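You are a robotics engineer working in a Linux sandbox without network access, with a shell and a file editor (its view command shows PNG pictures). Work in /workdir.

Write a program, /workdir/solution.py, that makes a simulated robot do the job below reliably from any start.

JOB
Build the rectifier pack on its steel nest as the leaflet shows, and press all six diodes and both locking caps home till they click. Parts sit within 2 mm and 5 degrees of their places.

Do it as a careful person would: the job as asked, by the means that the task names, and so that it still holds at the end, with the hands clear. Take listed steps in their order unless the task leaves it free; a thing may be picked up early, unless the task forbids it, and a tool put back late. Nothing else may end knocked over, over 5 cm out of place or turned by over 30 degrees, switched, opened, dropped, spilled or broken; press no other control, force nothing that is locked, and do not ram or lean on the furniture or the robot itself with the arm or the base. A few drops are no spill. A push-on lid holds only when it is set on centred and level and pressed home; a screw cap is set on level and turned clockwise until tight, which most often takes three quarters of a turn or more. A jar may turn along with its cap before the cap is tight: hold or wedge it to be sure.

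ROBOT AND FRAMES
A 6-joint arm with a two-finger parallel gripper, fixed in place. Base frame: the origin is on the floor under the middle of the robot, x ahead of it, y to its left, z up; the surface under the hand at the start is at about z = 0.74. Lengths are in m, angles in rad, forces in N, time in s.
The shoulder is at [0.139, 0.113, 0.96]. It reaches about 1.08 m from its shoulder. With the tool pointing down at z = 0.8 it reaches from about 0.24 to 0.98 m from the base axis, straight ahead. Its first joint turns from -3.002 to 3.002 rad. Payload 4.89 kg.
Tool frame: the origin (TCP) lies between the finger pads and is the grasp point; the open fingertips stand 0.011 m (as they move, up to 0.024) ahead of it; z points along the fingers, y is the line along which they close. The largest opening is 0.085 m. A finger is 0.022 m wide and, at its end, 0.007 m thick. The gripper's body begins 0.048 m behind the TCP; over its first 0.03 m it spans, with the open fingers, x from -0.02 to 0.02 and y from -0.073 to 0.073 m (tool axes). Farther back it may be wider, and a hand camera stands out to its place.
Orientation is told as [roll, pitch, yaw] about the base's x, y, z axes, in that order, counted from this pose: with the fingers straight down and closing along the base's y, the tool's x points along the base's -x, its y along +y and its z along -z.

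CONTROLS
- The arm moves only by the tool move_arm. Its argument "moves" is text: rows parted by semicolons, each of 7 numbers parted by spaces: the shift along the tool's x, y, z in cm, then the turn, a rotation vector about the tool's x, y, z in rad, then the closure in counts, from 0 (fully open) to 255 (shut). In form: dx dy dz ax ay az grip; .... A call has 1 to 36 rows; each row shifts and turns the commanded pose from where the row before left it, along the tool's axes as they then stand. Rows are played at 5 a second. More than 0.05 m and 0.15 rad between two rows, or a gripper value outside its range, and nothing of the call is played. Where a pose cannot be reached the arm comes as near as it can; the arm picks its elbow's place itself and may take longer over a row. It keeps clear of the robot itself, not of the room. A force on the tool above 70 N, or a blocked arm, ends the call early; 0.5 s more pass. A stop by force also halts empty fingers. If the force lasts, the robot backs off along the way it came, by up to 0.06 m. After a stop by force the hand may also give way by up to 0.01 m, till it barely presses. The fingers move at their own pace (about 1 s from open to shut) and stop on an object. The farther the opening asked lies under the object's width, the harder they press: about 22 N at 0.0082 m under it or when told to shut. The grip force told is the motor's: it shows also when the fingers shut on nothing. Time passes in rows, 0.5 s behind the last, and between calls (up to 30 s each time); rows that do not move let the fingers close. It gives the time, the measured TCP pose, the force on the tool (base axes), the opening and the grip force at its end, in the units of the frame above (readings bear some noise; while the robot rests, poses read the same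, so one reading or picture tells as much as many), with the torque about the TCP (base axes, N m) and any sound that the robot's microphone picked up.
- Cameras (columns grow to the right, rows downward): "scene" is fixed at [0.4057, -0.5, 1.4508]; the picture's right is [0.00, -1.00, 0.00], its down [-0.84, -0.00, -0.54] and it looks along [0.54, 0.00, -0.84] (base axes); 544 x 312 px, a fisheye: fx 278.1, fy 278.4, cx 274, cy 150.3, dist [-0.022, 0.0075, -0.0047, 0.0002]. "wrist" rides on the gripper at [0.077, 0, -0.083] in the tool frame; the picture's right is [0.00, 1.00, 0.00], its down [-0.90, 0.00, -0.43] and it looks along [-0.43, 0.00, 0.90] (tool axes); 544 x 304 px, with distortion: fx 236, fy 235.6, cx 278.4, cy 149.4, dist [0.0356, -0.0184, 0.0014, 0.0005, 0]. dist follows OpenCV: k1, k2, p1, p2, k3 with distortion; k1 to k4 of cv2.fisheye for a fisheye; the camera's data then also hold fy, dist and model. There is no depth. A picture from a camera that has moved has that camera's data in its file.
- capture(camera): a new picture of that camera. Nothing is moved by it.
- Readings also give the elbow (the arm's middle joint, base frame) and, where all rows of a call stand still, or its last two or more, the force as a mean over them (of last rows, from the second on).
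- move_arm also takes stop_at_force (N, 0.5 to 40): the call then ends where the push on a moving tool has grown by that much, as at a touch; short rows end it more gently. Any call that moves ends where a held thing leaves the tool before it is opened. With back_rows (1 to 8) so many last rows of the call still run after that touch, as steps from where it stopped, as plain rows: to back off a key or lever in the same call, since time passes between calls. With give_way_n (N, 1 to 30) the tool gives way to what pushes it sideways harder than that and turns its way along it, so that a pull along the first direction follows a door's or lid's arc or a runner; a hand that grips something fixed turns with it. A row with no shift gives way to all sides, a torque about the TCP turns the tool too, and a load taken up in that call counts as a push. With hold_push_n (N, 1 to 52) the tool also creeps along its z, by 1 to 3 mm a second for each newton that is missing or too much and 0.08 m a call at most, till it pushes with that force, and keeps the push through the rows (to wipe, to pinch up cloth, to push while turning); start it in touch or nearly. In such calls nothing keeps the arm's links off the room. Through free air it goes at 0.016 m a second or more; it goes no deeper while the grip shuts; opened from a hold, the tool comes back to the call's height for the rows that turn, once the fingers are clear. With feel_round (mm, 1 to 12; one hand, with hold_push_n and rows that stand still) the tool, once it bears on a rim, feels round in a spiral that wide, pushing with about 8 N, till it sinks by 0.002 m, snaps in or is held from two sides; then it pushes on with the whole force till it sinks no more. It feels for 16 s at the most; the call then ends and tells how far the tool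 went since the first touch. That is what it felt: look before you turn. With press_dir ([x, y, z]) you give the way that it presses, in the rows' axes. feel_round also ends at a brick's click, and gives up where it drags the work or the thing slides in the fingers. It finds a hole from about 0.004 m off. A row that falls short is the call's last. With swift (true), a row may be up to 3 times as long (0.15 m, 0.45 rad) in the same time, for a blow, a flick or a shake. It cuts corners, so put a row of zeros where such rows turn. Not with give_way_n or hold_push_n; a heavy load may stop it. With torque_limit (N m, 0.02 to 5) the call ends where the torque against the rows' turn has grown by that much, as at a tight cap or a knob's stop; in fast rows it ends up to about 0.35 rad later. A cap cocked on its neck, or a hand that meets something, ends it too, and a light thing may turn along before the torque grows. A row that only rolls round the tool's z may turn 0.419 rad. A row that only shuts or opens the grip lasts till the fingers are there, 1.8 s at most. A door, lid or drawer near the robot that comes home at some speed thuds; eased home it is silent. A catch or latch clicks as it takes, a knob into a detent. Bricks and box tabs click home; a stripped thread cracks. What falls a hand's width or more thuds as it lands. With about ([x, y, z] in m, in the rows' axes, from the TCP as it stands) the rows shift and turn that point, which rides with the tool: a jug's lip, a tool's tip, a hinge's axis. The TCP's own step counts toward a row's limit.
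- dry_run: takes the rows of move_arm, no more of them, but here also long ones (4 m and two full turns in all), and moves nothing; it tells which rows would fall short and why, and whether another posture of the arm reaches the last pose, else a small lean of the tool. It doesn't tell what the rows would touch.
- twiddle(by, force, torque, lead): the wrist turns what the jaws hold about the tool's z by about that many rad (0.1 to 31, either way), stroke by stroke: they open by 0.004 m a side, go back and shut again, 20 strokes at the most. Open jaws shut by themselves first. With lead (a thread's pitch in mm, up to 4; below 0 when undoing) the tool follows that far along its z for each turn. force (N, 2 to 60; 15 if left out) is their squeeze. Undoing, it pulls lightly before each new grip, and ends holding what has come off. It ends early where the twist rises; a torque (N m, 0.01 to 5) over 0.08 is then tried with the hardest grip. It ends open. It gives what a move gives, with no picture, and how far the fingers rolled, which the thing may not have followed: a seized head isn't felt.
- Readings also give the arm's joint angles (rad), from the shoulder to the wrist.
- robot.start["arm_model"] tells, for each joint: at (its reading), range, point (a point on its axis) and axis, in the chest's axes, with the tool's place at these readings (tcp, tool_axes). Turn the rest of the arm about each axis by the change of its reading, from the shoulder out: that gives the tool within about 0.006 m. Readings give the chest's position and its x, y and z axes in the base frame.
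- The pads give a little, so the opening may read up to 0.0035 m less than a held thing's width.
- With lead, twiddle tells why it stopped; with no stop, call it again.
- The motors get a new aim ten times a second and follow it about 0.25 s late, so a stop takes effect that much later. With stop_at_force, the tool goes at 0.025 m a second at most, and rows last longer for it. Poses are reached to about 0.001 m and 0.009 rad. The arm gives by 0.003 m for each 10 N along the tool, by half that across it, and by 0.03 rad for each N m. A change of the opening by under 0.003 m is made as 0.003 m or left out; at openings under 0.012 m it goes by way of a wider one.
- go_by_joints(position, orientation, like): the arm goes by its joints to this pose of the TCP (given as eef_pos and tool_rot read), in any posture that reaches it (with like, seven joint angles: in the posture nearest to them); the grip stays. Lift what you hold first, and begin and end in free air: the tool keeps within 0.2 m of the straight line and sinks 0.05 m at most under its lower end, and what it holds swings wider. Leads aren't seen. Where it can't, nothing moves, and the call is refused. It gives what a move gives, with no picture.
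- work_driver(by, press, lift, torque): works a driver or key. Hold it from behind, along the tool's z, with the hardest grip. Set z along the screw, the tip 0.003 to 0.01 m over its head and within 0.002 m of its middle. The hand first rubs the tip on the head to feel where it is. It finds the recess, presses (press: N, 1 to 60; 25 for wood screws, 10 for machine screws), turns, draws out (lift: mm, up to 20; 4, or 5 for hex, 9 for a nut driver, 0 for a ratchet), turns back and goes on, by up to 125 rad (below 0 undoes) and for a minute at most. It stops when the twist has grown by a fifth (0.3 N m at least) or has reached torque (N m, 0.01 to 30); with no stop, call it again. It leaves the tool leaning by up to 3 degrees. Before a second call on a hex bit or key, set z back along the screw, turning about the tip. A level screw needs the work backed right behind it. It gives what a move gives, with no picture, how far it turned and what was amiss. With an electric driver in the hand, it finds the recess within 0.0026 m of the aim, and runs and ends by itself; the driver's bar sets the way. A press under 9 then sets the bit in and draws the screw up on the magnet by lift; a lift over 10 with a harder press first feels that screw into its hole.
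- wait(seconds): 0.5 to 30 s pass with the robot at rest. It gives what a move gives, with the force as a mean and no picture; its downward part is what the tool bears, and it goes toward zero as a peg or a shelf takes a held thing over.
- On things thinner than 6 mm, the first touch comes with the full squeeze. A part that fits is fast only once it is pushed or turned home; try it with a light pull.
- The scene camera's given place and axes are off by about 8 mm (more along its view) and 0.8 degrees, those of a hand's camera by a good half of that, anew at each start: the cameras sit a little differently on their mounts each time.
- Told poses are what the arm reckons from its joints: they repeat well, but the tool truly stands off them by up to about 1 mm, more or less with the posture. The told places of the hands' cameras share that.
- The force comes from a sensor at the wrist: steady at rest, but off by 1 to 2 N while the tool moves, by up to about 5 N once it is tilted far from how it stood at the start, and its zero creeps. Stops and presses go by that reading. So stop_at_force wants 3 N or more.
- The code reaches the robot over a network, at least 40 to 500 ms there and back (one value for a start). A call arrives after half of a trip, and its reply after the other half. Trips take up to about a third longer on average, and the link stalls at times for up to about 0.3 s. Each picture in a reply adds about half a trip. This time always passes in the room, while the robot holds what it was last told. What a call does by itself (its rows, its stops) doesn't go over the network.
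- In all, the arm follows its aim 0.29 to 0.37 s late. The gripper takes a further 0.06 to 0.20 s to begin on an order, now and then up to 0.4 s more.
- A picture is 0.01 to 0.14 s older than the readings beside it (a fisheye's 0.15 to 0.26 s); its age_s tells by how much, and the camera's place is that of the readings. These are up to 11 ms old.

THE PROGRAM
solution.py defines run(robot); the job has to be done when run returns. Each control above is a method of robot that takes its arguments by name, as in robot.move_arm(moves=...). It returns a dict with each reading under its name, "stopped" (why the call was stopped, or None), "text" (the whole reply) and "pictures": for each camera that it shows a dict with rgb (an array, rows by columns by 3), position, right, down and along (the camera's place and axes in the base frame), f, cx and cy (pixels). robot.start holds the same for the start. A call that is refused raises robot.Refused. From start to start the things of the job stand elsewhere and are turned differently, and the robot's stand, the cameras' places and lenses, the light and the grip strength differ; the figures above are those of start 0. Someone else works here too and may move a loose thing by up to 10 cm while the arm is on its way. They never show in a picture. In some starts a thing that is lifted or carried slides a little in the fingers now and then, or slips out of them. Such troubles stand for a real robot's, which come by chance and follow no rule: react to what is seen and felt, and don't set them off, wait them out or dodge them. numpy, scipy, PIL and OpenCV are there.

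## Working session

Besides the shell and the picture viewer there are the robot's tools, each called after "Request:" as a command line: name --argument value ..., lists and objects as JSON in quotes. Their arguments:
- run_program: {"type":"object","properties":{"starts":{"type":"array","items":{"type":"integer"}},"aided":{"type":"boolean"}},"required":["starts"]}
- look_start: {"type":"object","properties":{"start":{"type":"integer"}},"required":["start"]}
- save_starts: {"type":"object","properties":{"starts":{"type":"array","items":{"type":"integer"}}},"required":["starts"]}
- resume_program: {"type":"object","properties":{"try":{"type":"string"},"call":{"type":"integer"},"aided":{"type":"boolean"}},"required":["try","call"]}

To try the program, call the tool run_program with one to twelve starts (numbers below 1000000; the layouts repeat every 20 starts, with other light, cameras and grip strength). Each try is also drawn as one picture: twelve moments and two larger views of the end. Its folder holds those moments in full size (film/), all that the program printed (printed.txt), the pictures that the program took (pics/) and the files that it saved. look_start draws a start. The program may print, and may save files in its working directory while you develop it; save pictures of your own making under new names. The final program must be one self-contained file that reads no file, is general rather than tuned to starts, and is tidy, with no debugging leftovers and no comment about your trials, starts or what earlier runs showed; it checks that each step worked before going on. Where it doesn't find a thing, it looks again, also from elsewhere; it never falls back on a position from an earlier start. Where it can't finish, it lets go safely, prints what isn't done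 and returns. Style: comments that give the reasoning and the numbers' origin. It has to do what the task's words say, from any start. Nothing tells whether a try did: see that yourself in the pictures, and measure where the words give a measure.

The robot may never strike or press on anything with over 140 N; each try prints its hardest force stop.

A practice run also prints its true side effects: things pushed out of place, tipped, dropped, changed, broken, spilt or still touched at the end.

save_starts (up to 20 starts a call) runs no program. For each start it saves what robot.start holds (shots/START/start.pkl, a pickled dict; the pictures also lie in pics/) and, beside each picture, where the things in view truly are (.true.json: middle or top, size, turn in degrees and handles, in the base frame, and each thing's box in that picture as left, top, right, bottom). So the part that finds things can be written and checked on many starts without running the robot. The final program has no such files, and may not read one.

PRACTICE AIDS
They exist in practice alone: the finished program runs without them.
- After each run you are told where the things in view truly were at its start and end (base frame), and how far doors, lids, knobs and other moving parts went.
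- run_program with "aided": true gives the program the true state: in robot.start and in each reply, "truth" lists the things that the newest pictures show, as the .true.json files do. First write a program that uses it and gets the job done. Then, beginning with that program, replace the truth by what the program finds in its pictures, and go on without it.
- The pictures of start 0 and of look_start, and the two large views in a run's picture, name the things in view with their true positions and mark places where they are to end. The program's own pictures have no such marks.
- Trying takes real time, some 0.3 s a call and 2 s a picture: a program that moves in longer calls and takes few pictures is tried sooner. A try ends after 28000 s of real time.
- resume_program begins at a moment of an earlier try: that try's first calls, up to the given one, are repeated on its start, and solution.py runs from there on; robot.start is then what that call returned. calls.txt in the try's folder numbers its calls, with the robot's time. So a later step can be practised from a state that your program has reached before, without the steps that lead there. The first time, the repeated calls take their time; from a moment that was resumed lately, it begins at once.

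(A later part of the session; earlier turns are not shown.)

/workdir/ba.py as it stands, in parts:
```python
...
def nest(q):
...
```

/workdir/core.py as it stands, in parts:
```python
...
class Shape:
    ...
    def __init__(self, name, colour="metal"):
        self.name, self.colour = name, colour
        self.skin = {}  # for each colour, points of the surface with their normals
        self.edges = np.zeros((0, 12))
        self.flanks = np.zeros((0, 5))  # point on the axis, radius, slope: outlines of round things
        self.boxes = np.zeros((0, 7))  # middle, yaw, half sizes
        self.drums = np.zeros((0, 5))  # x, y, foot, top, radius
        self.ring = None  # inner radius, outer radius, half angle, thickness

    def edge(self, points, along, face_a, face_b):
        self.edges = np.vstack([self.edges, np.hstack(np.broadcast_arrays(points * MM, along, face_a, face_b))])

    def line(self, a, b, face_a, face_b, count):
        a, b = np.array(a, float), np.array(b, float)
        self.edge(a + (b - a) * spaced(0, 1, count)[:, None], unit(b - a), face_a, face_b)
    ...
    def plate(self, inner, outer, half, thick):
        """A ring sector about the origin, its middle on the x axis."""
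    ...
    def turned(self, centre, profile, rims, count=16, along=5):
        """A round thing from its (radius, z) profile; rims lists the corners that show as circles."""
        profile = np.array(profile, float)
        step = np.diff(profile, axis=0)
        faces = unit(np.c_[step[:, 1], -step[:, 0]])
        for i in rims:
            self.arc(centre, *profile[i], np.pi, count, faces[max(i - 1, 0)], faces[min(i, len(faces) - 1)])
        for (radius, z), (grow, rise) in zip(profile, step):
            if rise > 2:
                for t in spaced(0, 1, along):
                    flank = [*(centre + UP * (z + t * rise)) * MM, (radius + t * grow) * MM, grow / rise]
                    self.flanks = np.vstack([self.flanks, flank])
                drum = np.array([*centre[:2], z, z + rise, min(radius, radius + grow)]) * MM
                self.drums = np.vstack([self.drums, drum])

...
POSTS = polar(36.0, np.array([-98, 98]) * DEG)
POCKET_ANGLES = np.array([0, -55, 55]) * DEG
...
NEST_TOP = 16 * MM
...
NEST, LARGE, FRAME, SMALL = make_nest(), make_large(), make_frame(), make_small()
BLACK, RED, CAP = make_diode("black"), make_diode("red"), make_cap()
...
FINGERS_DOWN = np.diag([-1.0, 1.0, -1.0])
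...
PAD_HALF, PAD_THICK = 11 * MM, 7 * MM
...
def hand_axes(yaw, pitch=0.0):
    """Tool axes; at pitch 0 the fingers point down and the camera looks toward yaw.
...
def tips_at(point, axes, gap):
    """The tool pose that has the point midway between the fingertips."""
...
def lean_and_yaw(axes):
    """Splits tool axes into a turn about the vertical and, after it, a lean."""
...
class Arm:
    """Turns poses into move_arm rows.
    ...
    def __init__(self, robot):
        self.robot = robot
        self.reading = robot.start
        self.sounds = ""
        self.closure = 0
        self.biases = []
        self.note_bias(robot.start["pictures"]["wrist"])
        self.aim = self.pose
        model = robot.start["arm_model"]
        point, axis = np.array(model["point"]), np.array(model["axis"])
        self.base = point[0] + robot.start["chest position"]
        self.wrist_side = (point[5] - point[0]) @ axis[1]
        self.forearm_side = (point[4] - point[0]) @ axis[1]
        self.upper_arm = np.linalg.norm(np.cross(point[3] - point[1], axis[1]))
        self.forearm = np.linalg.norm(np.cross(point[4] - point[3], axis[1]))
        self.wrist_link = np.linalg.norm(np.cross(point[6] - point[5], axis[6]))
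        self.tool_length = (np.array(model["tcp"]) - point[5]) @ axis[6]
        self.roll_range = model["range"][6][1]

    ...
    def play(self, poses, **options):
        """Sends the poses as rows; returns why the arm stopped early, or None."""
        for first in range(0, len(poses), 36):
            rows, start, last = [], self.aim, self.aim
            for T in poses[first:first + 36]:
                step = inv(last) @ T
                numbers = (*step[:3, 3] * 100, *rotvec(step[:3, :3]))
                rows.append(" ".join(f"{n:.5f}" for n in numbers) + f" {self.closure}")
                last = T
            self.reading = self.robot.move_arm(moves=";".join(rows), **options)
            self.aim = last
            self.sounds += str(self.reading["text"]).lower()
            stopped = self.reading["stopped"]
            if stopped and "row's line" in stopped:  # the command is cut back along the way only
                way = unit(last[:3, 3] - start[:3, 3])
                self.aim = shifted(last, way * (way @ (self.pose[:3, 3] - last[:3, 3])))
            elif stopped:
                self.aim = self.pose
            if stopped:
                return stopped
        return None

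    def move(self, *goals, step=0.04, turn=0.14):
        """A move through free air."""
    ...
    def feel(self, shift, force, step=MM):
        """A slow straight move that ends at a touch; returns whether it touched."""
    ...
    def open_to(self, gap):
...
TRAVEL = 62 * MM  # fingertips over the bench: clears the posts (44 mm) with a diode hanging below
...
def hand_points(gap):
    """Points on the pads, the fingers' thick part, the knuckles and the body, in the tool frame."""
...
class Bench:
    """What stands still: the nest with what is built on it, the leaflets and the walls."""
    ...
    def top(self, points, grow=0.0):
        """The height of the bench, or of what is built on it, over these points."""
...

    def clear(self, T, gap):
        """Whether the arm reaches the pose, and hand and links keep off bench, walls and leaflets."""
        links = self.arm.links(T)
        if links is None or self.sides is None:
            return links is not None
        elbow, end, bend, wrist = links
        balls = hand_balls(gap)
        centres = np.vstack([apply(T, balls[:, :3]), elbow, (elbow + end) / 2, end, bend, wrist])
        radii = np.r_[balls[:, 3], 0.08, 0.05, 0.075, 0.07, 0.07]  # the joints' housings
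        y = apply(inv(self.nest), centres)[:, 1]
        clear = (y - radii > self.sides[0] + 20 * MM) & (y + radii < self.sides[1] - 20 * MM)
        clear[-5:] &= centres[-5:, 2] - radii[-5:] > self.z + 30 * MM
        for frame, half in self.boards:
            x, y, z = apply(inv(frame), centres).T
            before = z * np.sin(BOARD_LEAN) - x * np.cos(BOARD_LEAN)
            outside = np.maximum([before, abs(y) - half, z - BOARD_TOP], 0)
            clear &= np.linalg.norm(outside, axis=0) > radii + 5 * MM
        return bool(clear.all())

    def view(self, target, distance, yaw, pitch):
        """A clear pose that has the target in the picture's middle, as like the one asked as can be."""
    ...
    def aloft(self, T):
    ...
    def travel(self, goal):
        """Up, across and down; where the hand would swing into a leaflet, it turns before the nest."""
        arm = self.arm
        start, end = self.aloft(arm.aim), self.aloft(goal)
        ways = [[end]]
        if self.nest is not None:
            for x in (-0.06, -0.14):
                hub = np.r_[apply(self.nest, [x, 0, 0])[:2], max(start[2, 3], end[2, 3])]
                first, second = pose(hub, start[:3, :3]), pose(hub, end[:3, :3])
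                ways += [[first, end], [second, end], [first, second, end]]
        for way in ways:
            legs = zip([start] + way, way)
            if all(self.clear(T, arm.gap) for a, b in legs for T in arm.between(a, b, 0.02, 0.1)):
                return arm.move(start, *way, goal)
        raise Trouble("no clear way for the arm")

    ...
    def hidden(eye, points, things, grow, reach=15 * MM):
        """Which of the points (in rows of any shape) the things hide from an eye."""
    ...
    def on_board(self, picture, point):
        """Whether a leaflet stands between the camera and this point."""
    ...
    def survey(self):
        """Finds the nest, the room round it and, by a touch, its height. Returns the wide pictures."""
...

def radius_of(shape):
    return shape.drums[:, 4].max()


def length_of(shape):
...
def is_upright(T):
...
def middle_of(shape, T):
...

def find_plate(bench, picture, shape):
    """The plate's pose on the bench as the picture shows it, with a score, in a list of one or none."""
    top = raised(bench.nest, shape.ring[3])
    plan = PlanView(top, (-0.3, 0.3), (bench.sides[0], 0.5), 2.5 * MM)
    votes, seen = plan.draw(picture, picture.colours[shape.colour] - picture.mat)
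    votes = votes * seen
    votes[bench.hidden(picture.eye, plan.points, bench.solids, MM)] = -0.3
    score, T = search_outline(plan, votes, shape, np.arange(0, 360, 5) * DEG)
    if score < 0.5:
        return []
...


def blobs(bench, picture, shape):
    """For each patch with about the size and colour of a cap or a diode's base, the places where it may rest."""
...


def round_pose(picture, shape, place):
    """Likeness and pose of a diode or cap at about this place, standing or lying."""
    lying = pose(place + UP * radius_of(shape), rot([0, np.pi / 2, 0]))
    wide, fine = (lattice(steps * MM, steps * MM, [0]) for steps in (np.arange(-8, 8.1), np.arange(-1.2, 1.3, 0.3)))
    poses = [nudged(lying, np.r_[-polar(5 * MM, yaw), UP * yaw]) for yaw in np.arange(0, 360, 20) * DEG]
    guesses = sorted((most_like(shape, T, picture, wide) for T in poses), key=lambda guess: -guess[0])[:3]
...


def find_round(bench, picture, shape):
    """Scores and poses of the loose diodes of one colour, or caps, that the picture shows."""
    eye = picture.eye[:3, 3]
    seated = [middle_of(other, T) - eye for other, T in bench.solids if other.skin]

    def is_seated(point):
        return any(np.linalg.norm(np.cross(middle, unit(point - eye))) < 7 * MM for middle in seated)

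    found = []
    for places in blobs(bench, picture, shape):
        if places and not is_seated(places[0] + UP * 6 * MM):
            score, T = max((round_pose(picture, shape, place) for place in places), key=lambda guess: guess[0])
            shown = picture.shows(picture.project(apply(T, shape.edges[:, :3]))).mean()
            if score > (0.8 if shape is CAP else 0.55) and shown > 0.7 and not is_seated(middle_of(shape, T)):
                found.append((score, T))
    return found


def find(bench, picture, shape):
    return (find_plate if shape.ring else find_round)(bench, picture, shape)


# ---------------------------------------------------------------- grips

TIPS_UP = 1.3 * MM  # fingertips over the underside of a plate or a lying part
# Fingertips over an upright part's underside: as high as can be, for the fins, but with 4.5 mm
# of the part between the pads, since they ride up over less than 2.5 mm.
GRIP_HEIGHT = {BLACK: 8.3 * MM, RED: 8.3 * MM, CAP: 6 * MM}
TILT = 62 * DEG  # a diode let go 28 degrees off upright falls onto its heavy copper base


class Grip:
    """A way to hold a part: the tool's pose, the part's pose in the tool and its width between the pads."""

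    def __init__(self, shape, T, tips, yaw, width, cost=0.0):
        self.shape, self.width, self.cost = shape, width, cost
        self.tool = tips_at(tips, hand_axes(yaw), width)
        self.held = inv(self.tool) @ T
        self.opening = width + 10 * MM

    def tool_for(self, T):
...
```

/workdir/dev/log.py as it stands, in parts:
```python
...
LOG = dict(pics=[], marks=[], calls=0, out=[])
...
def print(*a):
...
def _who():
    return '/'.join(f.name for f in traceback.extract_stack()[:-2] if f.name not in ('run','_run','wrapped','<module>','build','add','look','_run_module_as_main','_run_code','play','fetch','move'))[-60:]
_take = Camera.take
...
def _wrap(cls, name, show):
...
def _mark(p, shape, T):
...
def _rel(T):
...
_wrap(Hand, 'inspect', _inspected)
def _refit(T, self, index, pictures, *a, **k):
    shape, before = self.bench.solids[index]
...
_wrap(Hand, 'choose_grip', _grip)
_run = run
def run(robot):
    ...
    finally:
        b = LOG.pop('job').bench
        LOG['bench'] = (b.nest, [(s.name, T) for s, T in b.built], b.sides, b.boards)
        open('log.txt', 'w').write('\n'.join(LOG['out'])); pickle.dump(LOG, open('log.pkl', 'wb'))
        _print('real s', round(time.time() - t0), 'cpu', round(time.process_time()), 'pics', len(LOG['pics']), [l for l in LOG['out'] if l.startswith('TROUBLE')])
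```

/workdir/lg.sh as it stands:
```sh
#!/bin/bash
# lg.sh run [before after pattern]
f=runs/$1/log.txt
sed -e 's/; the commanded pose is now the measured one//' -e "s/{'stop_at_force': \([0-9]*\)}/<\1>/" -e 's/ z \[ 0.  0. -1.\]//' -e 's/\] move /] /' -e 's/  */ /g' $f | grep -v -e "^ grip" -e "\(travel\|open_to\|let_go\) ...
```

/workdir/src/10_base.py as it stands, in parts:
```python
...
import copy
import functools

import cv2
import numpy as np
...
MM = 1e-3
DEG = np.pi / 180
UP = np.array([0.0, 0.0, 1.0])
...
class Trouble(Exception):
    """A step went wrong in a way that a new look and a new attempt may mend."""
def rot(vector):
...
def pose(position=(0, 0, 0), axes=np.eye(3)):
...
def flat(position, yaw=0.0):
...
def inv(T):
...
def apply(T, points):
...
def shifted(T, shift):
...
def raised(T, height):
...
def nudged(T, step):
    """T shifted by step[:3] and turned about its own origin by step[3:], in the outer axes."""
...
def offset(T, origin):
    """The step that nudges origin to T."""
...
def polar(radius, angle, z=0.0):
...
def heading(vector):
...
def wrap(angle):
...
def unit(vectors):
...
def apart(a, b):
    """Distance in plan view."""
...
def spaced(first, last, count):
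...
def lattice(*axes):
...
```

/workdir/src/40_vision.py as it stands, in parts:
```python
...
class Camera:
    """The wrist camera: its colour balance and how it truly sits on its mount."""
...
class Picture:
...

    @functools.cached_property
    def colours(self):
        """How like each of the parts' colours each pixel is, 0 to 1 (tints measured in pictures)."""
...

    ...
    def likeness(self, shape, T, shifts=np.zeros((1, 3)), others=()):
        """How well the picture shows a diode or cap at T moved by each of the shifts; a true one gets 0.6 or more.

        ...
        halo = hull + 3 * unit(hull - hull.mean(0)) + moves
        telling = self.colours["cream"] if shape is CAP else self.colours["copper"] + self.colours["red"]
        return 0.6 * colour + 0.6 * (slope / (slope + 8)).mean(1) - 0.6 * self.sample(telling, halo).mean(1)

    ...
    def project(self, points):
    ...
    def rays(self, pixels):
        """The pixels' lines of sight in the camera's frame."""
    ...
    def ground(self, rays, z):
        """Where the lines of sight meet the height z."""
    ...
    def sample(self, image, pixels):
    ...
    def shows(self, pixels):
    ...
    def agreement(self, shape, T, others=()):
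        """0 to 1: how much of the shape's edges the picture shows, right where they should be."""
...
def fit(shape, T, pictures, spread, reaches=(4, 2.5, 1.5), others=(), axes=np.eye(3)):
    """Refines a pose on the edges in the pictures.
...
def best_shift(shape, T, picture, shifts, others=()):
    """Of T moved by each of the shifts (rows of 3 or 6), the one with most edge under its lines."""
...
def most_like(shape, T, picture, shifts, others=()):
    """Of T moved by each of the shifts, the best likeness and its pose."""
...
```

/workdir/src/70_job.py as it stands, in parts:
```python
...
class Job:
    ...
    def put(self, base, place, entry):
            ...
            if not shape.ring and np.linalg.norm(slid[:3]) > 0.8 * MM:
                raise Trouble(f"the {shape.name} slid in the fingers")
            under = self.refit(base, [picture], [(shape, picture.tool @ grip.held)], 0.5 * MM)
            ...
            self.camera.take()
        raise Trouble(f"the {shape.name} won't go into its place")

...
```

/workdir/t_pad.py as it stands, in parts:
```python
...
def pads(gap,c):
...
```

```bash
cd /workdir; mkdir -p old; cp -r src old/src_012; rm src/70_job.py
cat > src/70_grips.py <<'EOF'


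# ---------------------------------------------------------------- grips

TIPS_UP = 1.3 * MM  # fingertips over the underside of a plate or a lying part
# Fingertips over an upright part's underside: as high as can be, for the fins, but with 4.5 mm
# of the part between the pads, since they ride up over less than 2.5 mm.
GRIP_HEIGHT = {BLACK: 8.3 * MM, RED: 8.3 * MM, CAP: 6 * MM}
TILT = 62 * DEG  # a part let go 28 degrees off upright falls onto its base; it would topple from 49

# What a grip is good for: to put the part in its place, to tip it over, or only to bring it into the open.
PUT, TIP, SHIFT = "put", "tip", "shift"


class Grip:
    """A way to hold a part: the tool's pose, the part's pose in the tool and its width between the pads."""

    def __init__(self, use, shape, T, tips, axes, width, cost=0.0):
        self.use, self.shape, self.width, self.cost = use, shape, width, cost
        self.tool = tips_at(tips, axes, width)
        self.held = inv(self.tool) @ T
        self.opening = width + 10 * MM

    def tool_for(self, T):
        """The tool's pose that has the held part at T."""
        return T @ inv(self.held)


def plate_grips(use, shape, T, tips_up=TIPS_UP):
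    """Across the ring, clear of any tabs; the flat inner pad meets the hollow side with both its edges."""
    inner, outer, half, _ = shape.ring
    near, last = np.sqrt(inner ** 2 - PAD_HALF ** 2), half - np.arcsin((PAD_HALF + 3 * MM) / inner)
    tabs = shape.boxes[np.hypot(*shape.boxes[:, :2].T) > outer, 3]
    return [Grip(use, shape, T, apply(T, polar((near + outer) / 2, angle, tips_up)),
                 T[:3, :3] @ hand_axes(angle + side * np.pi / 2), outer - near, abs(angle))
            for angle in np.arange(-80, 80.1, 2.5) * DEG for side in (-1, 1)
            if abs(angle) < last and (abs(tabs - angle) * outer > PAD_HALF + 4 * MM).all()]


def proper_grips(shape, T):
    """Grips that bring the job on, for a part that rests on the mat."""
    if shape.ring:
        return plate_grips(PUT, shape, T)
    if is_upright(T):
        width = 2 * shape.drums[shape.drums[:, 4] > MM, 4].min()
        return [Grip(PUT, shape, flat(T[:3, 3], yaw), T[:3, 3] + UP * GRIP_HEIGHT[shape], hand_axes(yaw), width)
                for yaw in np.arange(0, 360, 15) * DEG]
    # Lying: with the camera on the side of its top, and its base just past the pads' edge, it can be stood up.
    base, grips = T[:3, 3] + UP * (TIPS_UP - radius_of(shape)), []
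    for turn in (0, -8, 8, -16, 16):
        yaw = heading(-T[:3, 2]) + turn * DEG
        tips = base + polar(3 * MM, heading(T[:3, 2])) - polar(PAD_HALF - 2.5 * MM, yaw)
        grips.append(Grip(TIP, shape, T, tips, hand_axes(yaw), width_along(shape, T, hand_axes(yaw)[:, 1]), abs(turn) / 3))
    return grips


def width_along(shape, T, way):
    return np.ptp(outline_of(shape, T) @ way)


def rough_grips(shape, T):
    """Any hold at all: from every side, near the pads' edge, leaning, or less deep."""
    if shape.ring:
        return plate_grips(SHIFT, shape, T)
    outline, middle, grips = outline_of(shape, T), middle_of(shape, T), []
    depths = (TIPS_UP, 3.5 * MM) + (GRIP_HEIGHT[shape],) * int(abs(T[2, 2]) > 0.7)
    for yaw, (lean, along), up in itertools.product(np.arange(0, 360, 15) * DEG, ROUGH_HOLDS, depths):
        axes = hand_axes(yaw, lean * DEG)
        across = (outline - middle) @ axes[:, 1]
        tips = middle + axes[:, 1] * (across.max() + across.min()) / 2 + polar(along * MM, yaw)
        tips[2] = outline[:, 2].min() + up + PAD_HALF * abs(axes[2, 0])
        askew = abs(np.arcsin(T[:3, 2] @ axes[:, 1]))
        cost = 2 * min(askew, np.pi / 2 - askew + 0.3) + abs(lean) / 10 + abs(along) / 6 + up / MM / 3
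        grips.append(Grip(SHIFT, shape, T, tips, axes, np.ptp(across), cost))
    return grips


# Lean in degrees and the pads' shift along themselves in mm; leaning pads take the part with their lower corner.
ROUGH_HOLDS = ((0, 0), (0, 4), (0, -4), (0, 8), (0, -8), (20, -6), (-20, 6))
EOF
cat > src/80_hand.py <<'EOF'


# ---------------------------------------------------------------- fetching

NARROW = 5 * MM  # an opening that hides little of the picture, and straddles a diode's lead
Sighting = collections.namedtuple("Sighting", "score T eye")
# Where to look for a part, as x and y in the nest's frame and the distance; together they cover the bench.
SEARCH = ((0, 0, 0.3), (-0.1, -0.2, 0.3), (-0.1, 0.2, 0.3), (0.13, -0.22, 0.3), (0.13, 0.15, 0.3),
          (0.13, -0.04, 0.25), (-0.17, 0, 0.25), (0, -0.33, 0.25), (0, 0.35, 0.3))


class Hand:
    """Finds a loose part and ends with it between the fingers, the right way up."""

    def __init__(self, bench):
        self.bench, self.arm, self.camera = bench, bench.arm, bench.camera
        self.sightings = collections.defaultdict(list)
        self.grip = None
        self.last_place = None  # where the part in work was last between the fingers

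    def forget(self, shape, T):
        middle = middle_of(shape, T)
        self.sightings[shape] = [seen for seen in self.sightings[shape]
                                 if not shape.ring and apart(middle, middle_of(shape, seen.T)) > 15 * MM]

    def expect(self, shape, T):
        """Notes where the hand has left a part: the first place to look."""
        self.forget(shape, T)
        self.sightings[shape].append(Sighting(2.0, T, raised(T, 1.0)))

    def remember(self, picture, shape):
        found = [Sighting(score, T, picture.eye) for score, T in find(self.bench, picture, shape)]
        for seen in sorted(found, key=lambda seen: seen.score):
            self.forget(shape, seen.T)
            self.sightings[shape].append(seen)
        return found

    def seek(self, shape):
        """The surest sighting of such a part; with none, the mat is searched, and then all that stands on it."""
        bench = self.bench
        for thorough, (x, y, distance) in itertools.product((False, True), SEARCH):
            if self.sightings[shape]:
                break
            point = apply(bench.nest, [x, y, 0])
            if thorough:
                self.retrieve(shape, point)
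            else:
                self.arm.open_to(NARROW)
                self.remember(bench.look(bench.view(point, distance, bench.yaw, 15 * DEG)), shape)
        if not self.sightings[shape]:
            raise Trouble(f"no loose {shape.name} is to be seen")
        return max(self.sightings[shape], key=lambda seen: seen.score)

    def retrieve(self, shape, point):
        """Looks at a place from two sides; a part that has come to rest on something is brought down to the mat."""
        bench = self.bench
        self.arm.open_to(NARROW)
        target = np.r_[point[:2], bench.z + 20 * MM]
        pictures = [bench.look(bench.view(target, 0.19, bench.yaw + turn * DEG, 0)) for turn in (-45, 45)]
        first, second = (self.remember(picture, shape) for picture in pictures)
        on_mat = [a.T for a in first for b in second if apart(middle_of(shape, a.T), middle_of(shape, b.T)) < 3 * MM]
        T = find_stray(bench, pictures, shape, on_mat)
        if T is not None:
            for seen in first + second:
                if apart(middle_of(shape, seen.T), middle_of(shape, T)) < 40 * MM:
                    self.forget(shape, seen.T)
            grip = self.best_grip(rough_grips(shape, T), bench.relief(pictures[1].eye, [(shape, T)]))[1]
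            if grip is None:
                raise Trouble(f"the hand has no room at the {shape.name}")
            self.take(grip)
            self.lay_aside()

    def best_grip(self, grips, relief, seat=None):
        """The grip with most room for the fingers, where the part lies and where it goes; and that room."""
        bench, best = self.bench, (-np.inf, 0.0, None)
        now = lean_and_yaw(self.arm.aim[:3, :3])[1]
        for grip in grips:
            gaps = grip.width + np.array([11, 8, 5]) * MM
            rooms = [min(relief.room(apply(grip.tool, hand_points(gap))), (gap - grip.width) / 2) for gap in gaps]
            grip.opening, room = gaps[np.argmax(rooms)], min(max(rooms), 4 * MM)
            poses = [grip.tool, bench.aloft(grip.tool)] + ([grip.tool_for(seat)] if grip.use == PUT else [])
            if grip.use == PUT and grip.shape.ring:
                room = min(room, 2 * relief.room(apply(poses[-1], hand_points(grip.width + 5 * MM))))
            yaw, then = heading(-grip.tool[:3, 0]), heading(-poses[-1][:3, 0])
            turning = 0.3 * abs(wrap(yaw - now)) + 0.4 * abs(wrap(yaw - then)) + 0.2 * abs(wrap(yaw - bench.yaw))
            score = room / MM - 20 * (room < MM) - grip.cost - turning
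            if score > best[0] and all(bench.clear(T, grip.opening) for T in poses):
                best = (score, room, grip)
        return best[1:]

    def choose_grip(self, shape, T, eye, seat):
        relief = self.bench.relief(eye, [(shape, T)])
        room, grip = self.best_grip(proper_grips(shape, T), relief, seat)
        if room < MM:
            more, rough = self.best_grip(rough_grips(shape, T), relief)
            grip = rough if grip is None or more >= MM else grip
        return grip

    def approach(self, shape, seat):
        """Goes above a part and looks, until the hand is right over the grip that the last look suggests."""
        arm, bench, fresh = self.arm, self.bench, False
        _, T, eye = self.seek(shape)
        for look in range(10):
            grip = self.choose_grip(shape, T, eye, seat)
            self.forget(shape, T)
            self.last_place = middle_of(shape, T)
            if grip is None and fresh:
                raise Trouble(f"the hand has no room at the {shape.name}")
            if grip is None:
                bench.travel(bench.view(middle_of(shape, T), 0.2, bench.yaw, 0))
            else:
                step = offset(bench.aloft(grip.tool), arm.aim)
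                # Grips of equal worth may take turns from look to look; any close look will do for them.
                if fresh and (look > 2 or np.hypot(*step[:2]) < 12 * MM and np.linalg.norm(step[3:]) < 25 * DEG):
                    return grip
                bench.travel(bench.aloft(grip.tool))
                arm.open_to(grip.opening)
            found = [seen for seen in self.remember(bench.look(), shape) if apart(seen.T[:3, 3], T[:3, 3]) < 25 * MM]
            fresh = bool(found)
            _, T, eye = max(found, key=lambda seen: seen.score) if found else self.seek(shape)
        raise Trouble(f"the {shape.name} doesn't stay in its place")

    def take(self, grip):
        """Goes down on a part, by feel since someone may have moved it, grips it and lifts it."""
        arm, bench, shape = self.arm, self.bench, grip.shape
        T, way = grip.tool @ grip.held, grip.tool[:3, 2] * 30 * MM
        self.last_place = middle_of(shape, T)
        arm.open_to(grip.opening)
        bench.travel(shifted(grip.tool, -way))
        arm.feel(way, 5, 2.5 * MM)
        rough = grip.use == SHIFT
        if arm.pose[2, 3] - grip.tool[2, 3] > (4 if rough else 2) * MM:
            raise Trouble(f"a finger came down on something beside the {shape.name}")
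        arm.open_to(0)
        if not (8 * MM if rough else grip.width - 4 * MM) < arm.gap < grip.width + (4 if rough else 2.5) * MM:
            raise Trouble(f"the fingers missed the {shape.name}")
        grip.tool, grip.held, grip.width = arm.pose, inv(arm.pose) @ T, arm.gap
        self.grip = grip
        if not shape.ring and not rough:
            grip.held[1, 3] = 0  # the pads centre it
            if grip.use == PUT:  # while it stands its height is sure, so one picture gives its place in the hand
                self.inspect(self.camera.take(), [MM, 0.3 * MM, 0, 0, 0, 0])
        arm.move(bench.aloft(raised(arm.aim, 20 * MM)), step=0.02)

    @property
    def holds(self):
        return self.grip is not None and self.arm.gap > min(self.grip.width - 3 * MM, 8 * MM)

    def inspect(self, picture, spread):
        """Measures the held part's pose in the tool; returns how far it was off the last measure."""
        grip, axes = self.grip, picture.tool[:3, :3]
        shape, before = grip.shape, grip.held
        if not self.holds:
            raise Trouble(f"the {shape.name} has left the fingers")
        T = picture.tool @ before
        if shape.ring:
            slides = lattice(np.arange(-4, 4.1) * MM, np.arange(-2, 2.1) * MM, [0], [0], [0], np.arange(-4, 4.1) * DEG)
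            T = best_shift(shape, T, picture, slides @ np.kron(np.eye(2), axes).T)
        else:
            _, T = most_like(shape, T, picture, np.outer(np.arange(-6, 6.1, 0.25) * MM, axes[:, 0]))
        grip.held = inv(picture.tool) @ fit(shape, T, [picture], spread, (3, 2, 1.5), axes=axes)
        return offset(grip.held, before)

    def free_spot(self, attitudes):
        """The tool's pose, in one of these attitudes (the first is best), that sets the held part on bare mat."""
        bench, grip = self.bench, self.grip
        relief, here, choices = bench.relief(), self.arm.tips, []
        spots = apply(bench.nest, lattice(np.arange(-0.17, 0.12, 0.01), np.arange(-0.3, 0.25, 0.01), [0]))
        # Near the nest's front there is most room for the arm; and a part is best not carried over other things.
        path = here + (spots - here)[:, None, None] * spaced(0, 1, 12)[:, None, None]
        path[..., 2] = bench.z + MM
        crossing = (relief.room(path) < 10 * MM).mean(1) * np.hypot(*(spots - here)[:, :2].T)
        cost = 0.1 * np.linalg.norm(spots - apply(bench.nest, [-0.1, 0, 0]), axis=1) + 0.15 * crossing
        for rank, axes in enumerate(attitudes):
            part = pose((0, 0, 0), axes) @ grip.held
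            outline, hand = outline_of(grip.shape, part), hand_points(grip.width + 16 * MM) @ axes.T
            shift = -np.r_[middle_of(grip.shape, part)[:2], min(outline[:, 2].min(), hand[:, 2].min())]
            room = np.minimum(relief.room(spots[:, None] + hand + shift) * 2,
                              relief.room(spots[:, None] + (outline[::4] + shift) * [1, 1, 0]))
            score = np.minimum(room, 38 * MM) - cost - rank * 1.5 * MM
            choices += [(s, pose(spot + shift, axes)) for s, spot, r in zip(score, spots, room) if r > 8 * MM]
        for _, T in sorted(choices, key=lambda choice: -choice[0]):
            if bench.clear(T, grip.opening) and bench.clear(bench.aloft(T), grip.opening):
                return T
        raise Trouble(f"there is no room to set the {grip.shape.name} down")

    def let_go(self, play):
        """Opens by so much and lifts the hand."""
        arm = self.arm
        self.grip, self.last_place = None, arm.tips
        arm.open_to(arm.gap + play)
        arm.move(self.bench.aloft(raised(arm.aim, 15 * MM)), step=0.015)

    def set_down(self, tool, doubt):
        """Lowers the held part by feel over the last stretch and lets go; returns its pose."""
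        arm, grip = self.arm, self.grip
        self.bench.travel(raised(tool, doubt))
        arm.feel(-UP * (doubt + 0.5 * MM), 3, 0.8 * MM)
        T = arm.pose @ grip.held
        self.let_go((6 if grip.shape.ring else 14) * MM)
        return T

    def lay_aside(self):
        """Sets the held part down in the open, as it hangs in the fingers."""
        shape, (lean, yaw) = self.grip.shape, lean_and_yaw(self.arm.axes)
        level = rot(lean_and_yaw(self.grip.tool[:3, :3])[0]).T @ self.grip.tool[:3, :3]
        attitudes = [rot(UP * (wrap(yaw - heading(-level[:, 0])) + turn * DEG)) @ level for turn in (0, 45, -45, 90, -90)]
        self.expect(shape, at_rest(shape, self.set_down(self.free_spot(attitudes), 14 * MM), self.bench.z))

    def stand_up(self):
        """Tips the held part onto its base."""
        bench, grip = self.bench, self.grip
        # So far over, the arm can lean only to its left and keep its wrist off the bench.
        swing = self.arm.swing(tips_at(apply(bench.nest, [-0.1, 0.25, 0]), FINGERS_DOWN, 0))
        attitudes = [hand_axes(swing + turn * DEG, TILT) for turn in (90, 75, 60)]
        bench.travel(raised(self.free_spot(attitudes), 30 * MM))
        picture = self.camera.take()
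        self.inspect(picture, [MM, 0.3 * MM, 0.3 * MM, DEG, 2 * DEG, 0])
        bench.note(picture, [(grip.shape, picture.tool @ grip.held)])
        self.expect(grip.shape, at_rest(grip.shape, self.set_down(self.free_spot(attitudes), 8 * MM), bench.z))

    def fetch(self, shape, seat):
        for _ in range(6):
            self.take(self.approach(shape, seat))
            if self.grip.use == PUT:
                return
            if self.grip.use == TIP:
                self.stand_up()
            else:
                self.lay_aside()
        raise Trouble(f"the {shape.name} won't come to stand where it can be taken")

    def free(self):
        """Ends with the hand empty and aloft."""
        if self.holds:
            self.lay_aside()
        elif self.grip or self.arm.closure == 255 or self.arm.tips[2] < self.bench.z + TRAVEL - 5 * MM:
            self.let_go(7 * MM if self.arm.closure == 255 or self.arm.gap < 8 * MM else 0)
EOF
cat > src/90_job.py <<'EOF'


# ---------------------------------------------------------------- building

POCKET_DEPTH = 3.5 * MM
PROUD = 1.3 * MM  # a diode or cap that has not clicked yet stands so much above its home
ATTEMPTS = 12  # for each part

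# A part, the plate it goes on, its pose there, and how far above that pose it first meets pin, post or pocket.
Step = collections.namedtuple("Step", "shape base place entry")


def round_place(point):
    """The pose of a diode or cap, turned so that the fingers close along the radius, where the fins leave room."""
    angle = heading(point)
    return flat(point, angle - np.copysign(np.pi / 2, angle))


def diode_steps(shape, sink, radius):
    return [Step(shape, sink, round_place(polar(radius, angle, sink.ring[3] - POCKET_DEPTH)), POCKET_DEPTH)
            for angle in POCKET_ANGLES]


STEPS = [Step(LARGE, NEST, pose(UP * NEST_TOP), 12 * MM),
         *diode_steps(BLACK, LARGE, 52 * MM),
         Step(FRAME, LARGE, pose(UP * 6 * MM), 22 * MM),
         Step(SMALL, LARGE, pose(UP * 14 * MM), 14 * MM),
         *diode_steps(RED, SMALL, 29 * MM),
         *[Step(CAP, LARGE, round_place(post * MM + UP * 20 * MM), 8 * MM) for post in POSTS]]


class Job:
    def __init__(self, robot):
        self.arm = Arm(robot)
        self.camera = Camera(self.arm)
        self.bench = Bench(self.arm, self.camera)
        self.hand = Hand(self.bench)
        self.to_do = list(STEPS)

    def pose_of(self, plate):
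        return next(T for shape, T in self.bench.solids if shape is plate)

    def refit(self, plate, picture, held):
        """Measures a built plate anew, in the same picture as the held part, so that the camera's errors cancel."""
        solids = self.bench.solids
        index = [shape for shape, _ in solids].index(plate)
        spread = [0.5 * MM, 0.5 * MM, 0, 0, 0, 0.3 * DEG]
        return fit(*solids[index], [picture], spread, (3, 2, 1.5), solids[index + 1:] + [held])

    def put(self, step):
        """Lowers the held part onto its place and lets go."""
        arm, bench, hand, grip = self.arm, self.bench, self.hand, self.hand.grip
        shape, base, place, entry = step
        goal = grip.tool_for(self.pose_of(base) @ place)
        for _ in range(3):
            bench.travel(raised(goal, entry + (5 if shape.ring else 12) * MM))
            picture = self.camera.take()
            spread = [2 * MM, MM, MM, DEG, DEG, 2 * DEG] if shape.ring else [MM, 0.3 * MM, 0, 0, 0, 0]
            slid = hand.inspect(picture, spread)
            if not shape.ring and np.linalg.norm(slid[:3]) > 0.8 * MM:
                raise Trouble(f"the {shape.name} slid in the fingers")
            goal = grip.tool_for(self.refit(base, picture, (shape, picture.tool @ grip.held)) @ place)
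            arm.move(raised(goal, entry + 2 * MM))
            arm.feel(-UP * (entry + 2.5 * MM), 8)
            # A plate has to go all the way. With a diode or cap the fingers may meet the fins first,
            # but then its foot is in the lead-in and it drops the rest.
            left = arm.pose[2, 3] - goal[2, 3]
            self.note("left", left / MM, offset(arm.pose, goal) * 1000)
            if left < (1.5 * MM if shape.ring else POCKET_DEPTH + 0.6 * MM):
                return hand.let_go(6 * MM)
        raise Trouble(f"the {shape.name} won't go into its place")

    def note(self, *text):
        pass

    def look_at_pack(self):
        bench = self.bench
        self.arm.open_to(NARROW)
        return bench.look(bench.view(apply(bench.nest, [0.02, 0, 0.025]), 0.17, bench.yaw, 10 * DEG))

    def sits(self, step, picture):
        """The part's pose if the picture shows it in its place, else None."""
        shape, solids = step.shape, self.bench.solids
        seat = self.pose_of(step.base) @ step.place
        if shape.ring:
            T = fit(shape, seat, [picture], [MM, MM, 0, 0, 0, 0.6 * DEG], (3, 2, 1.5))
            error = offset(T, seat)
            self.note("sits", picture.agreement(shape, T), error * 1000)
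            near = np.linalg.norm(error[:3]) < 2 * MM and abs(error[5]) < 3 * DEG
            return T if near and picture.agreement(shape, T) > 0.45 else None
        near = lattice(*[np.arange(-1.5, 1.6, 0.5) * MM] * 2, [0])
        score = most_like(shape, raised(seat, PROUD), picture, near, solids)[0]
        self.note("sits", score)
        return seat if score > (0.8 if shape is CAP else 0.45) else None

    def press(self, shape, T):
        """Presses a diode or cap till it clicks, which takes about 18 N."""
        arm, bench = self.arm, self.bench
        tool = tips_at(apply(T, UP * length_of(shape)), hand_axes(bench.yaw), arm.gap)
        bench.travel(raised(tool, 12 * MM))
        touched = arm.feel(-UP * 14 * MM, 4)
        self.note("press", (arm.pose[2, 3] - tool[2, 3]) / MM)
        if not touched or arm.pose[2, 3] - tool[2, 3] > PROUD + (3.2 if shape is CAP else 1.6) * MM:
            raise Trouble(f"the {shape.name} doesn't stand in its place")
        for force in (26, 40):
            arm.feel(-UP * (force * 0.6 + 3) * MM, force, 0.8 * MM)  # the arm gives by 0.5 mm a newton
            self.note("press", (arm.pose[2, 3] - tool[2, 3]) / MM)
            if arm.clicked:
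                return self.hand.let_go(7 * MM)  # wider first: so narrow an opening may have shut on the lead
        raise Trouble(f"the {shape.name} didn't click")

    def finish(self, picture):
        """Presses home and ticks off a part of the kind in work that sits in its place; returns whether one did."""
        for step in self.to_do:
            T = self.sits(step, picture) if step.shape is self.to_do[0].shape else None
            if T is not None:
                if not step.shape.ring:
                    self.press(step.shape, T)
                self.bench.built.append((step.shape, inv(self.bench.nest) @ T))
                self.to_do = [other for other in self.to_do if other is not step]
                return True
        return False

    def add_next(self):
        """Adds one part to the pack. After any trouble it looks first where the part has got to."""
        hand, step = self.hand, self.to_do[0]
        self.arm.clicked, astray = False, False
        for _ in range(ATTEMPTS):
            try:
                if astray:
                    hand.free()
                    place = hand.last_place
                    if place is not None:
                        if apart(place, self.bench.nest[:3, 3]) < 0.1 and self.finish(self.look_at_pack()):
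                            return
                        hand.retrieve(step.shape, place)
                hand.fetch(step.shape, self.pose_of(step.base) @ step.place)
                self.put(step)
                if self.finish(self.look_at_pack()):
                    return
                raise Trouble(f"the {step.shape.name} doesn't sit in its place")
            except Trouble as trouble:
                print(f"Trying again: {trouble}")
                astray = True
        raise Trouble(f"the {step.shape.name} could not be fitted")

    def build(self):
        for picture in self.bench.survey()[:3]:
            for shape in (LARGE, FRAME, SMALL, BLACK, RED, CAP):
                self.hand.remember(picture, shape)
        while self.to_do:
            self.add_next()
        self.look_at_pack()


def run(robot):
    Job(robot).build()
EOF
```

```text
(no output)
```

```bash
cd /workdir; python3 - <<'EOF'
import re
def sub(path, a, b, n=1):
    s=open(path).read(); assert s.count(a)>=1, (path,a); open(path,'w').write(s.replace(a,b) if n==0 else s.replace(a,b,n))
sub('src/10_base.py','import functools\n','import functools\nimport itertools\n')
sub('src/20_shapes.py',"""        self.edges = np.zeros((0, 12))
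""","""        self.edges = np.zeros((0, 12))
        self.outline = np.zeros((0, 3))  # points that bound it
""")
sub('src/20_shapes.py',"""face_a, face_b))])

    def line""","""face_a, face_b))])
        self.outline = np.vstack([self.outline, points * MM])

    def line""")
sub('src/20_shapes.py',"""        for (radius, z), (grow, rise) in zip(profile, step):
""","""        rings = centre + polar(profile[:, :1], spaced(0, 2 * np.pi, count), profile[:, 1:])
        self.outline = np.vstack([self.outline, rings.reshape(-1, 3) * MM])
        for (radius, z), (grow, rise) in zip(profile, step):
""")
sub('src/30_arm.py','''        self.sounds = ""
''','''        self.clicked = False
''')
sub('src/30_arm.py','''            self.reading = self.robot.move_arm(moves=";".join(rows), **options)
            self.aim = last
            self.sounds += str(self.reading["text"]).lower()
''','''            try:
                self.reading = self.robot.move_arm(moves=";".join(rows), **options)
            except self.robot.Refused as refusal:
                raise Trouble(f"a move was refused: {refusal}") from refusal
            self.aim = last
            self.clicked |= any(sound in str(self.reading["text"]).lower() for sound in ("snap", "click"))
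''')
sub('src/40_vision.py','''    @functools.cached_property
    def slopes''','''    def telling(self, shape):
        """The colour by which a cap or a diode is first noticed."""
        return self.colours["cream"] if shape is CAP else self.colours["copper"] + self.colours["red"]

    @functools.cached_property
    def slopes''')
sub('src/40_vision.py','''        telling = self.colours["cream"] if shape is CAP else self.colours["copper"] + self.colours["red"]
        return 0.6 * colour + 0.6 * (slope / (slope + 8)).mean(1) - 0.6 * self.sample(telling, halo).mean(1)''',
'''        return 0.6 * (colour + (slope / (slope + 8)).mean(1) - self.sample(self.telling(shape), halo).mean(1))''')
s=open('src/50_bench.py').read()
a=s.index('    @property\n    def levels'); b=s.index('    def clear(')
open('src/50_bench.py','w').write(s[:a]+s[b:])
sub('src/50_bench.py','''        """Up, across and down; where the hand would swing into a leaflet, it turns before the nest."""
        arm = self.arm
''','''        """Up, across and down; where the hand would swing into a leaflet, it turns before the nest."""
        arm = self.arm
        step = offset(goal, arm.aim)
        if np.hypot(*step[:2]) < 4 * MM and np.linalg.norm(step[3:]) < 5 * DEG:
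            return arm.move(goal)
''')
s=open('src/60_find.py').read()
a=s.index('def blobs('); b=s.index('def round_pose(')
s=s[:a]+'''def loose_colour(bench, picture, shape):
    """Pixels with the colour of a cap or a diode that nothing on the pack accounts for."""
    mask = ((picture.telling(shape) > 0.4) & picture.open).astype(np.uint8)
    patches = [outline_of(other, T) for other, T in bench.solids if other.skin]
    patches += [apply(T @ flat(tab[:3], tab[3]), lattice(*[[-1, 1]] * 3) * tab[4:])
                for other, T in bench.solids if other is FRAME for tab in other.boxes]
    for patch in patches:
        hull = cv2.convexHull(np.round(picture.project(patch)).astype(np.int32))
        cv2.polylines(cv2.fillConvexPoly(mask, hull, 0), [hull], True, 0, 4)
    return mask


def blobs(bench, picture, shape):
    """Lines of sight to the patches with about the size and colour of a cap or a diode's base."""
    count, _, stats, middles = cv2.connectedComponentsWithStats(loose_colour(bench, picture, shape))
    taken = []
    for area, middle in sorted(zip(stats[1:, cv2.CC_STAT_AREA], middles[1:]), key=lambda blob: -blob[0]):
        if area < 6:
            break
        ray = picture.rays([middle])
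        point = picture.ground(ray, bench.z + 6 * MM)[0]
        size = area * (apply(inv(picture.eye), point)[2] / picture.data["f"] / MM) ** 2 / np.linalg.norm(ray)
        x, y, _ = apply(inv(bench.nest), point)
        steep = unit(picture.eye[:3, 3] - point)[2] > 0.5
        on_bench = abs(x) < 0.3 and bench.sides[0] < y < 0.5 and not bench.on_board(picture, point)
        fresh = all(apart(point, other) > 8 * MM for other in taken)
        if steep and on_bench and fresh and (60 if shape is CAP else 4) < size < 600:
            taken.append(point)
            yield ray


'''+s[b:]
a=s.index('def find_round(')
s=s[:a]+'''def find_round(bench, picture, shape):
    """Scores and poses of the diodes of one colour, or caps, that the picture shows on the mat."""
    found = []
    for ray in blobs(bench, picture, shape):
        point = picture.ground(ray, bench.z + 6 * MM)
        if not bench.hidden(picture.eye, point, bench.solids, 0.0)[0]:
            score, T = round_pose(picture, shape, point[0] - UP * 6 * MM)
            shown = picture.shows(picture.project(apply(T, shape.edges[:, :3]))).mean()
            if score > LEAST_LIKENESS[shape] and shown > 0.7:
                found.append((score, T))
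    return found


def find(bench, picture, shape):
    return (find_plate if shape.ring else find_round)(bench, picture, shape)


# ---------------------------------------------------------------- finding parts that have fallen on something

def free_pose(pictures, shape, point, others):
    """Likeness and pose of a diode or cap near a point, in any attitude, from two pictures."""
    def best(axes, middle, shifts):
        T = pose(middle - axes[:, 2] * length_of(shape) / 2, axes)
        scores = np.array([picture.likeness(shape, T, shifts, others) for picture in pictures])
        score = (scores.mean(0) + scores.min(0)) / 2
        return score.max(), shifted(T, shifts[score.argmax()])

    wide, fine = (lattice(*[steps * MM] * 3) for steps in (np.arange(-6, 6.1, 1.5), np.arange(-1.5, 1.6, 0.5)))
    attitudes = [np.eye(3)] + [rot(UP * yaw) @ rot([0, tilt * DEG, 0])
                               for tilt, count in ((25, 6), (55, 10), (90, 14), (120, 10))
                               for yaw in spaced(0, 2 * np.pi, count)]
    found = []
    for score, T in sorted((best(axes, point, wide) for axes in attitudes), key=lambda guess: -guess[0])[:3]:
        for step in (10 * DEG, 5 * DEG):
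            turns = lattice([-step, 0, step], [-step, 0, step], [0])
            score, T = max((best(T[:3, :3] @ rot(turn), middle_of(shape, T), fine) for turn in turns),
                           key=lambda guess: guess[0])
        found.append((score, T))
    return max(found, key=lambda guess: guess[0])


def stray_rounds(bench, pictures, shape, known):
    """Scores and poses of diodes or caps other than the known; a blob's depth is where the other picture has colour too."""
    taken = [middle_of(shape, T) for T in known]
    for first, second in (pictures, pictures[::-1]):
        colour = cv2.GaussianBlur(loose_colour(bench, second, shape).astype(np.float32), (0, 0), 3)
        for ray in blobs(bench, first, shape):
            line = np.vstack([first.ground(ray, bench.z + z) for z in np.arange(4, 60) * MM])
            likely = second.sample(colour, second.project(line)) * (line[:, 2] > bench.top(line) - 10 * MM)
            point = line[likely.argmax()]
            if likely.max() > 0.05 and all(np.linalg.norm(point - other) > 9 * MM for other in taken):
                taken.append(point)
                score, T = free_pose(pictures, shape, point, bench.solids)
                fitted = [middle_of(other, place) for other, place in bench.solids if other.skin]
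                if all(np.linalg.norm(middle_of(shape, T) - other) > 9 * MM for other in fitted):
                    yield score, T


def find_stray(bench, pictures, shape, known):
    """The pose of a part that rests on something else than the mat, from two pictures; or None."""
    if shape.ring:
        return None
    found = [(score, T) for score, T in stray_rounds(bench, pictures, shape, known)
             if score > LEAST_LIKENESS[shape] - 0.1 and middle_of(shape, T)[2] > bench.z + 8.5 * MM]
    return max(found, key=lambda guess: guess[0])[1] if found else None
'''
s=s.replace('''def find_plate(''','''def outline_of(shape, T):
    return apply(T, shape.outline)


def lying(shape, place, yaw):
    """A diode or cap on its side with its middle over a place and its top toward yaw."""
    return pose(place + UP * radius_of(shape) - polar(length_of(shape) / 2, yaw), rot(UP * yaw) @ rot([0, np.pi / 2, 0]))


def at_rest(shape, T, z):
    """How a part that is let go at T comes to rest at the height z."""
    if shape.ring or T[2, 2] > 0.7:
        return flat([*T[:2, 3], z], heading(T[:3, 0]))
    return lying(shape, np.r_[middle_of(shape, T)[:2], z], heading(T[:3, 2]))


def find_plate(''',1)
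s=s.replace('''    lying = pose(place + UP * radius_of(shape), rot([0, np.pi / 2, 0]))
''','')
s=s.replace('''nudged(lying, np.r_[-polar(5 * MM, yaw), UP * yaw])''','lying(shape, place, yaw)')
s=s.replace('''def radius_of(''','''# Seen from close by, true diodes score 0.67 or more and true caps 0.94 or more.
LEAST_LIKENESS = {BLACK: 0.55, RED: 0.55, CAP: 0.8}


def radius_of(''',1)
open('src/60_find.py','w').write(s)
# logger
s=open('dev/log.py').read()
a=s.index('def _refit('); b=s.index('_run = run')
s=s[:a]+'''def _refit(T, self, plate, picture, held):
    _mark(picture, plate, T)
    print(f"   refit {plate.name} {_rel(T)} agree {picture.agreement(plate,T):.2f}")
_wrap(Job, 'refit', _refit)
def _sits(T, self, step, picture):
    if T is not None: _mark(picture, step.shape, T)
_wrap(Job, 'sits', _sits)
Job.note = lambda self, *t: print('   ', *[np.round(x, 2) if not isinstance(x, str) else x for x in t])
_take2 = Hand.take
def take2(self, g):
    print(f"   take {g.shape.name} {g.use} {_rel(g.tool)} open {g.opening/MM:.1f} cost {g.cost:.2f}"); return _take2(self, g)
Hand.take = take2
def _free(r, pictures, shape, *a):
    print(f"   free {shape.name} {r[0]:.2f} {_rel(r[1])}")
    for p in pictures: _mark(p, shape, r[1])
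_wrap(None, 'free_pose', _free)
'''+s[b:]
s=s.replace("[l for l in LOG['out'] if l.startswith('TROUBLE')])","'left', len(job.to_do), [l[14:].replace('; the commanded pose is now the measured one','').replace('stopped in ','') for l in LOG['out'] if l.startswith('Trying')])")
s=s.replace("b = LOG.pop('job').bench","job = LOG.pop('job'); b = job.bench")
s=s.replace("'build','add',","'build','add_next','take2','wrapped2',")
open('dev/log.py','w').write(s)
EOF
sed -i 's/\${4:-TROUBLE}/${4:-Trying}/' lg.sh
./build.sh dev/log.py; python3 -c "
from core import *
print(len(BLACK.outline), len(LARGE.outline), len(CAP.outline))
import time; T=lying(BLACK,np.array([0.6,0,0.74]),0.3)
for g in proper_grips(BLACK,T): print(np.round(g.held[:3,3]*1000,1), g.width)
t=time.time(); G=rough_grips(BLACK,T); print(len(G), time.time()-t, sorted(set(round(g.width*1000,1) for g in G)))
"
```

```text
352 436 192
[-11.5  -0.   19.3] 0.01253932755606968
[-11.5   0.4  19.3] 0.013376082770987785
[-11.5  -0.4  19.3] 0.01337608277098784
[-11.4   0.8  19.3] 0.014698876294841404
[-11.4  -0.8  19.3] 0.014698876294841456
336 0.016228199005126953 [np.float64(12.8), np.float64(14.2), np.float64(14.9), np.float64(16.1), np.float64(16.5), np.float64(17.5), np.float64(18.2), np.float64(19.2), np.float64(19.4), np.float64(19.7), np.float64(19.9), np.float64(20.0)]
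```

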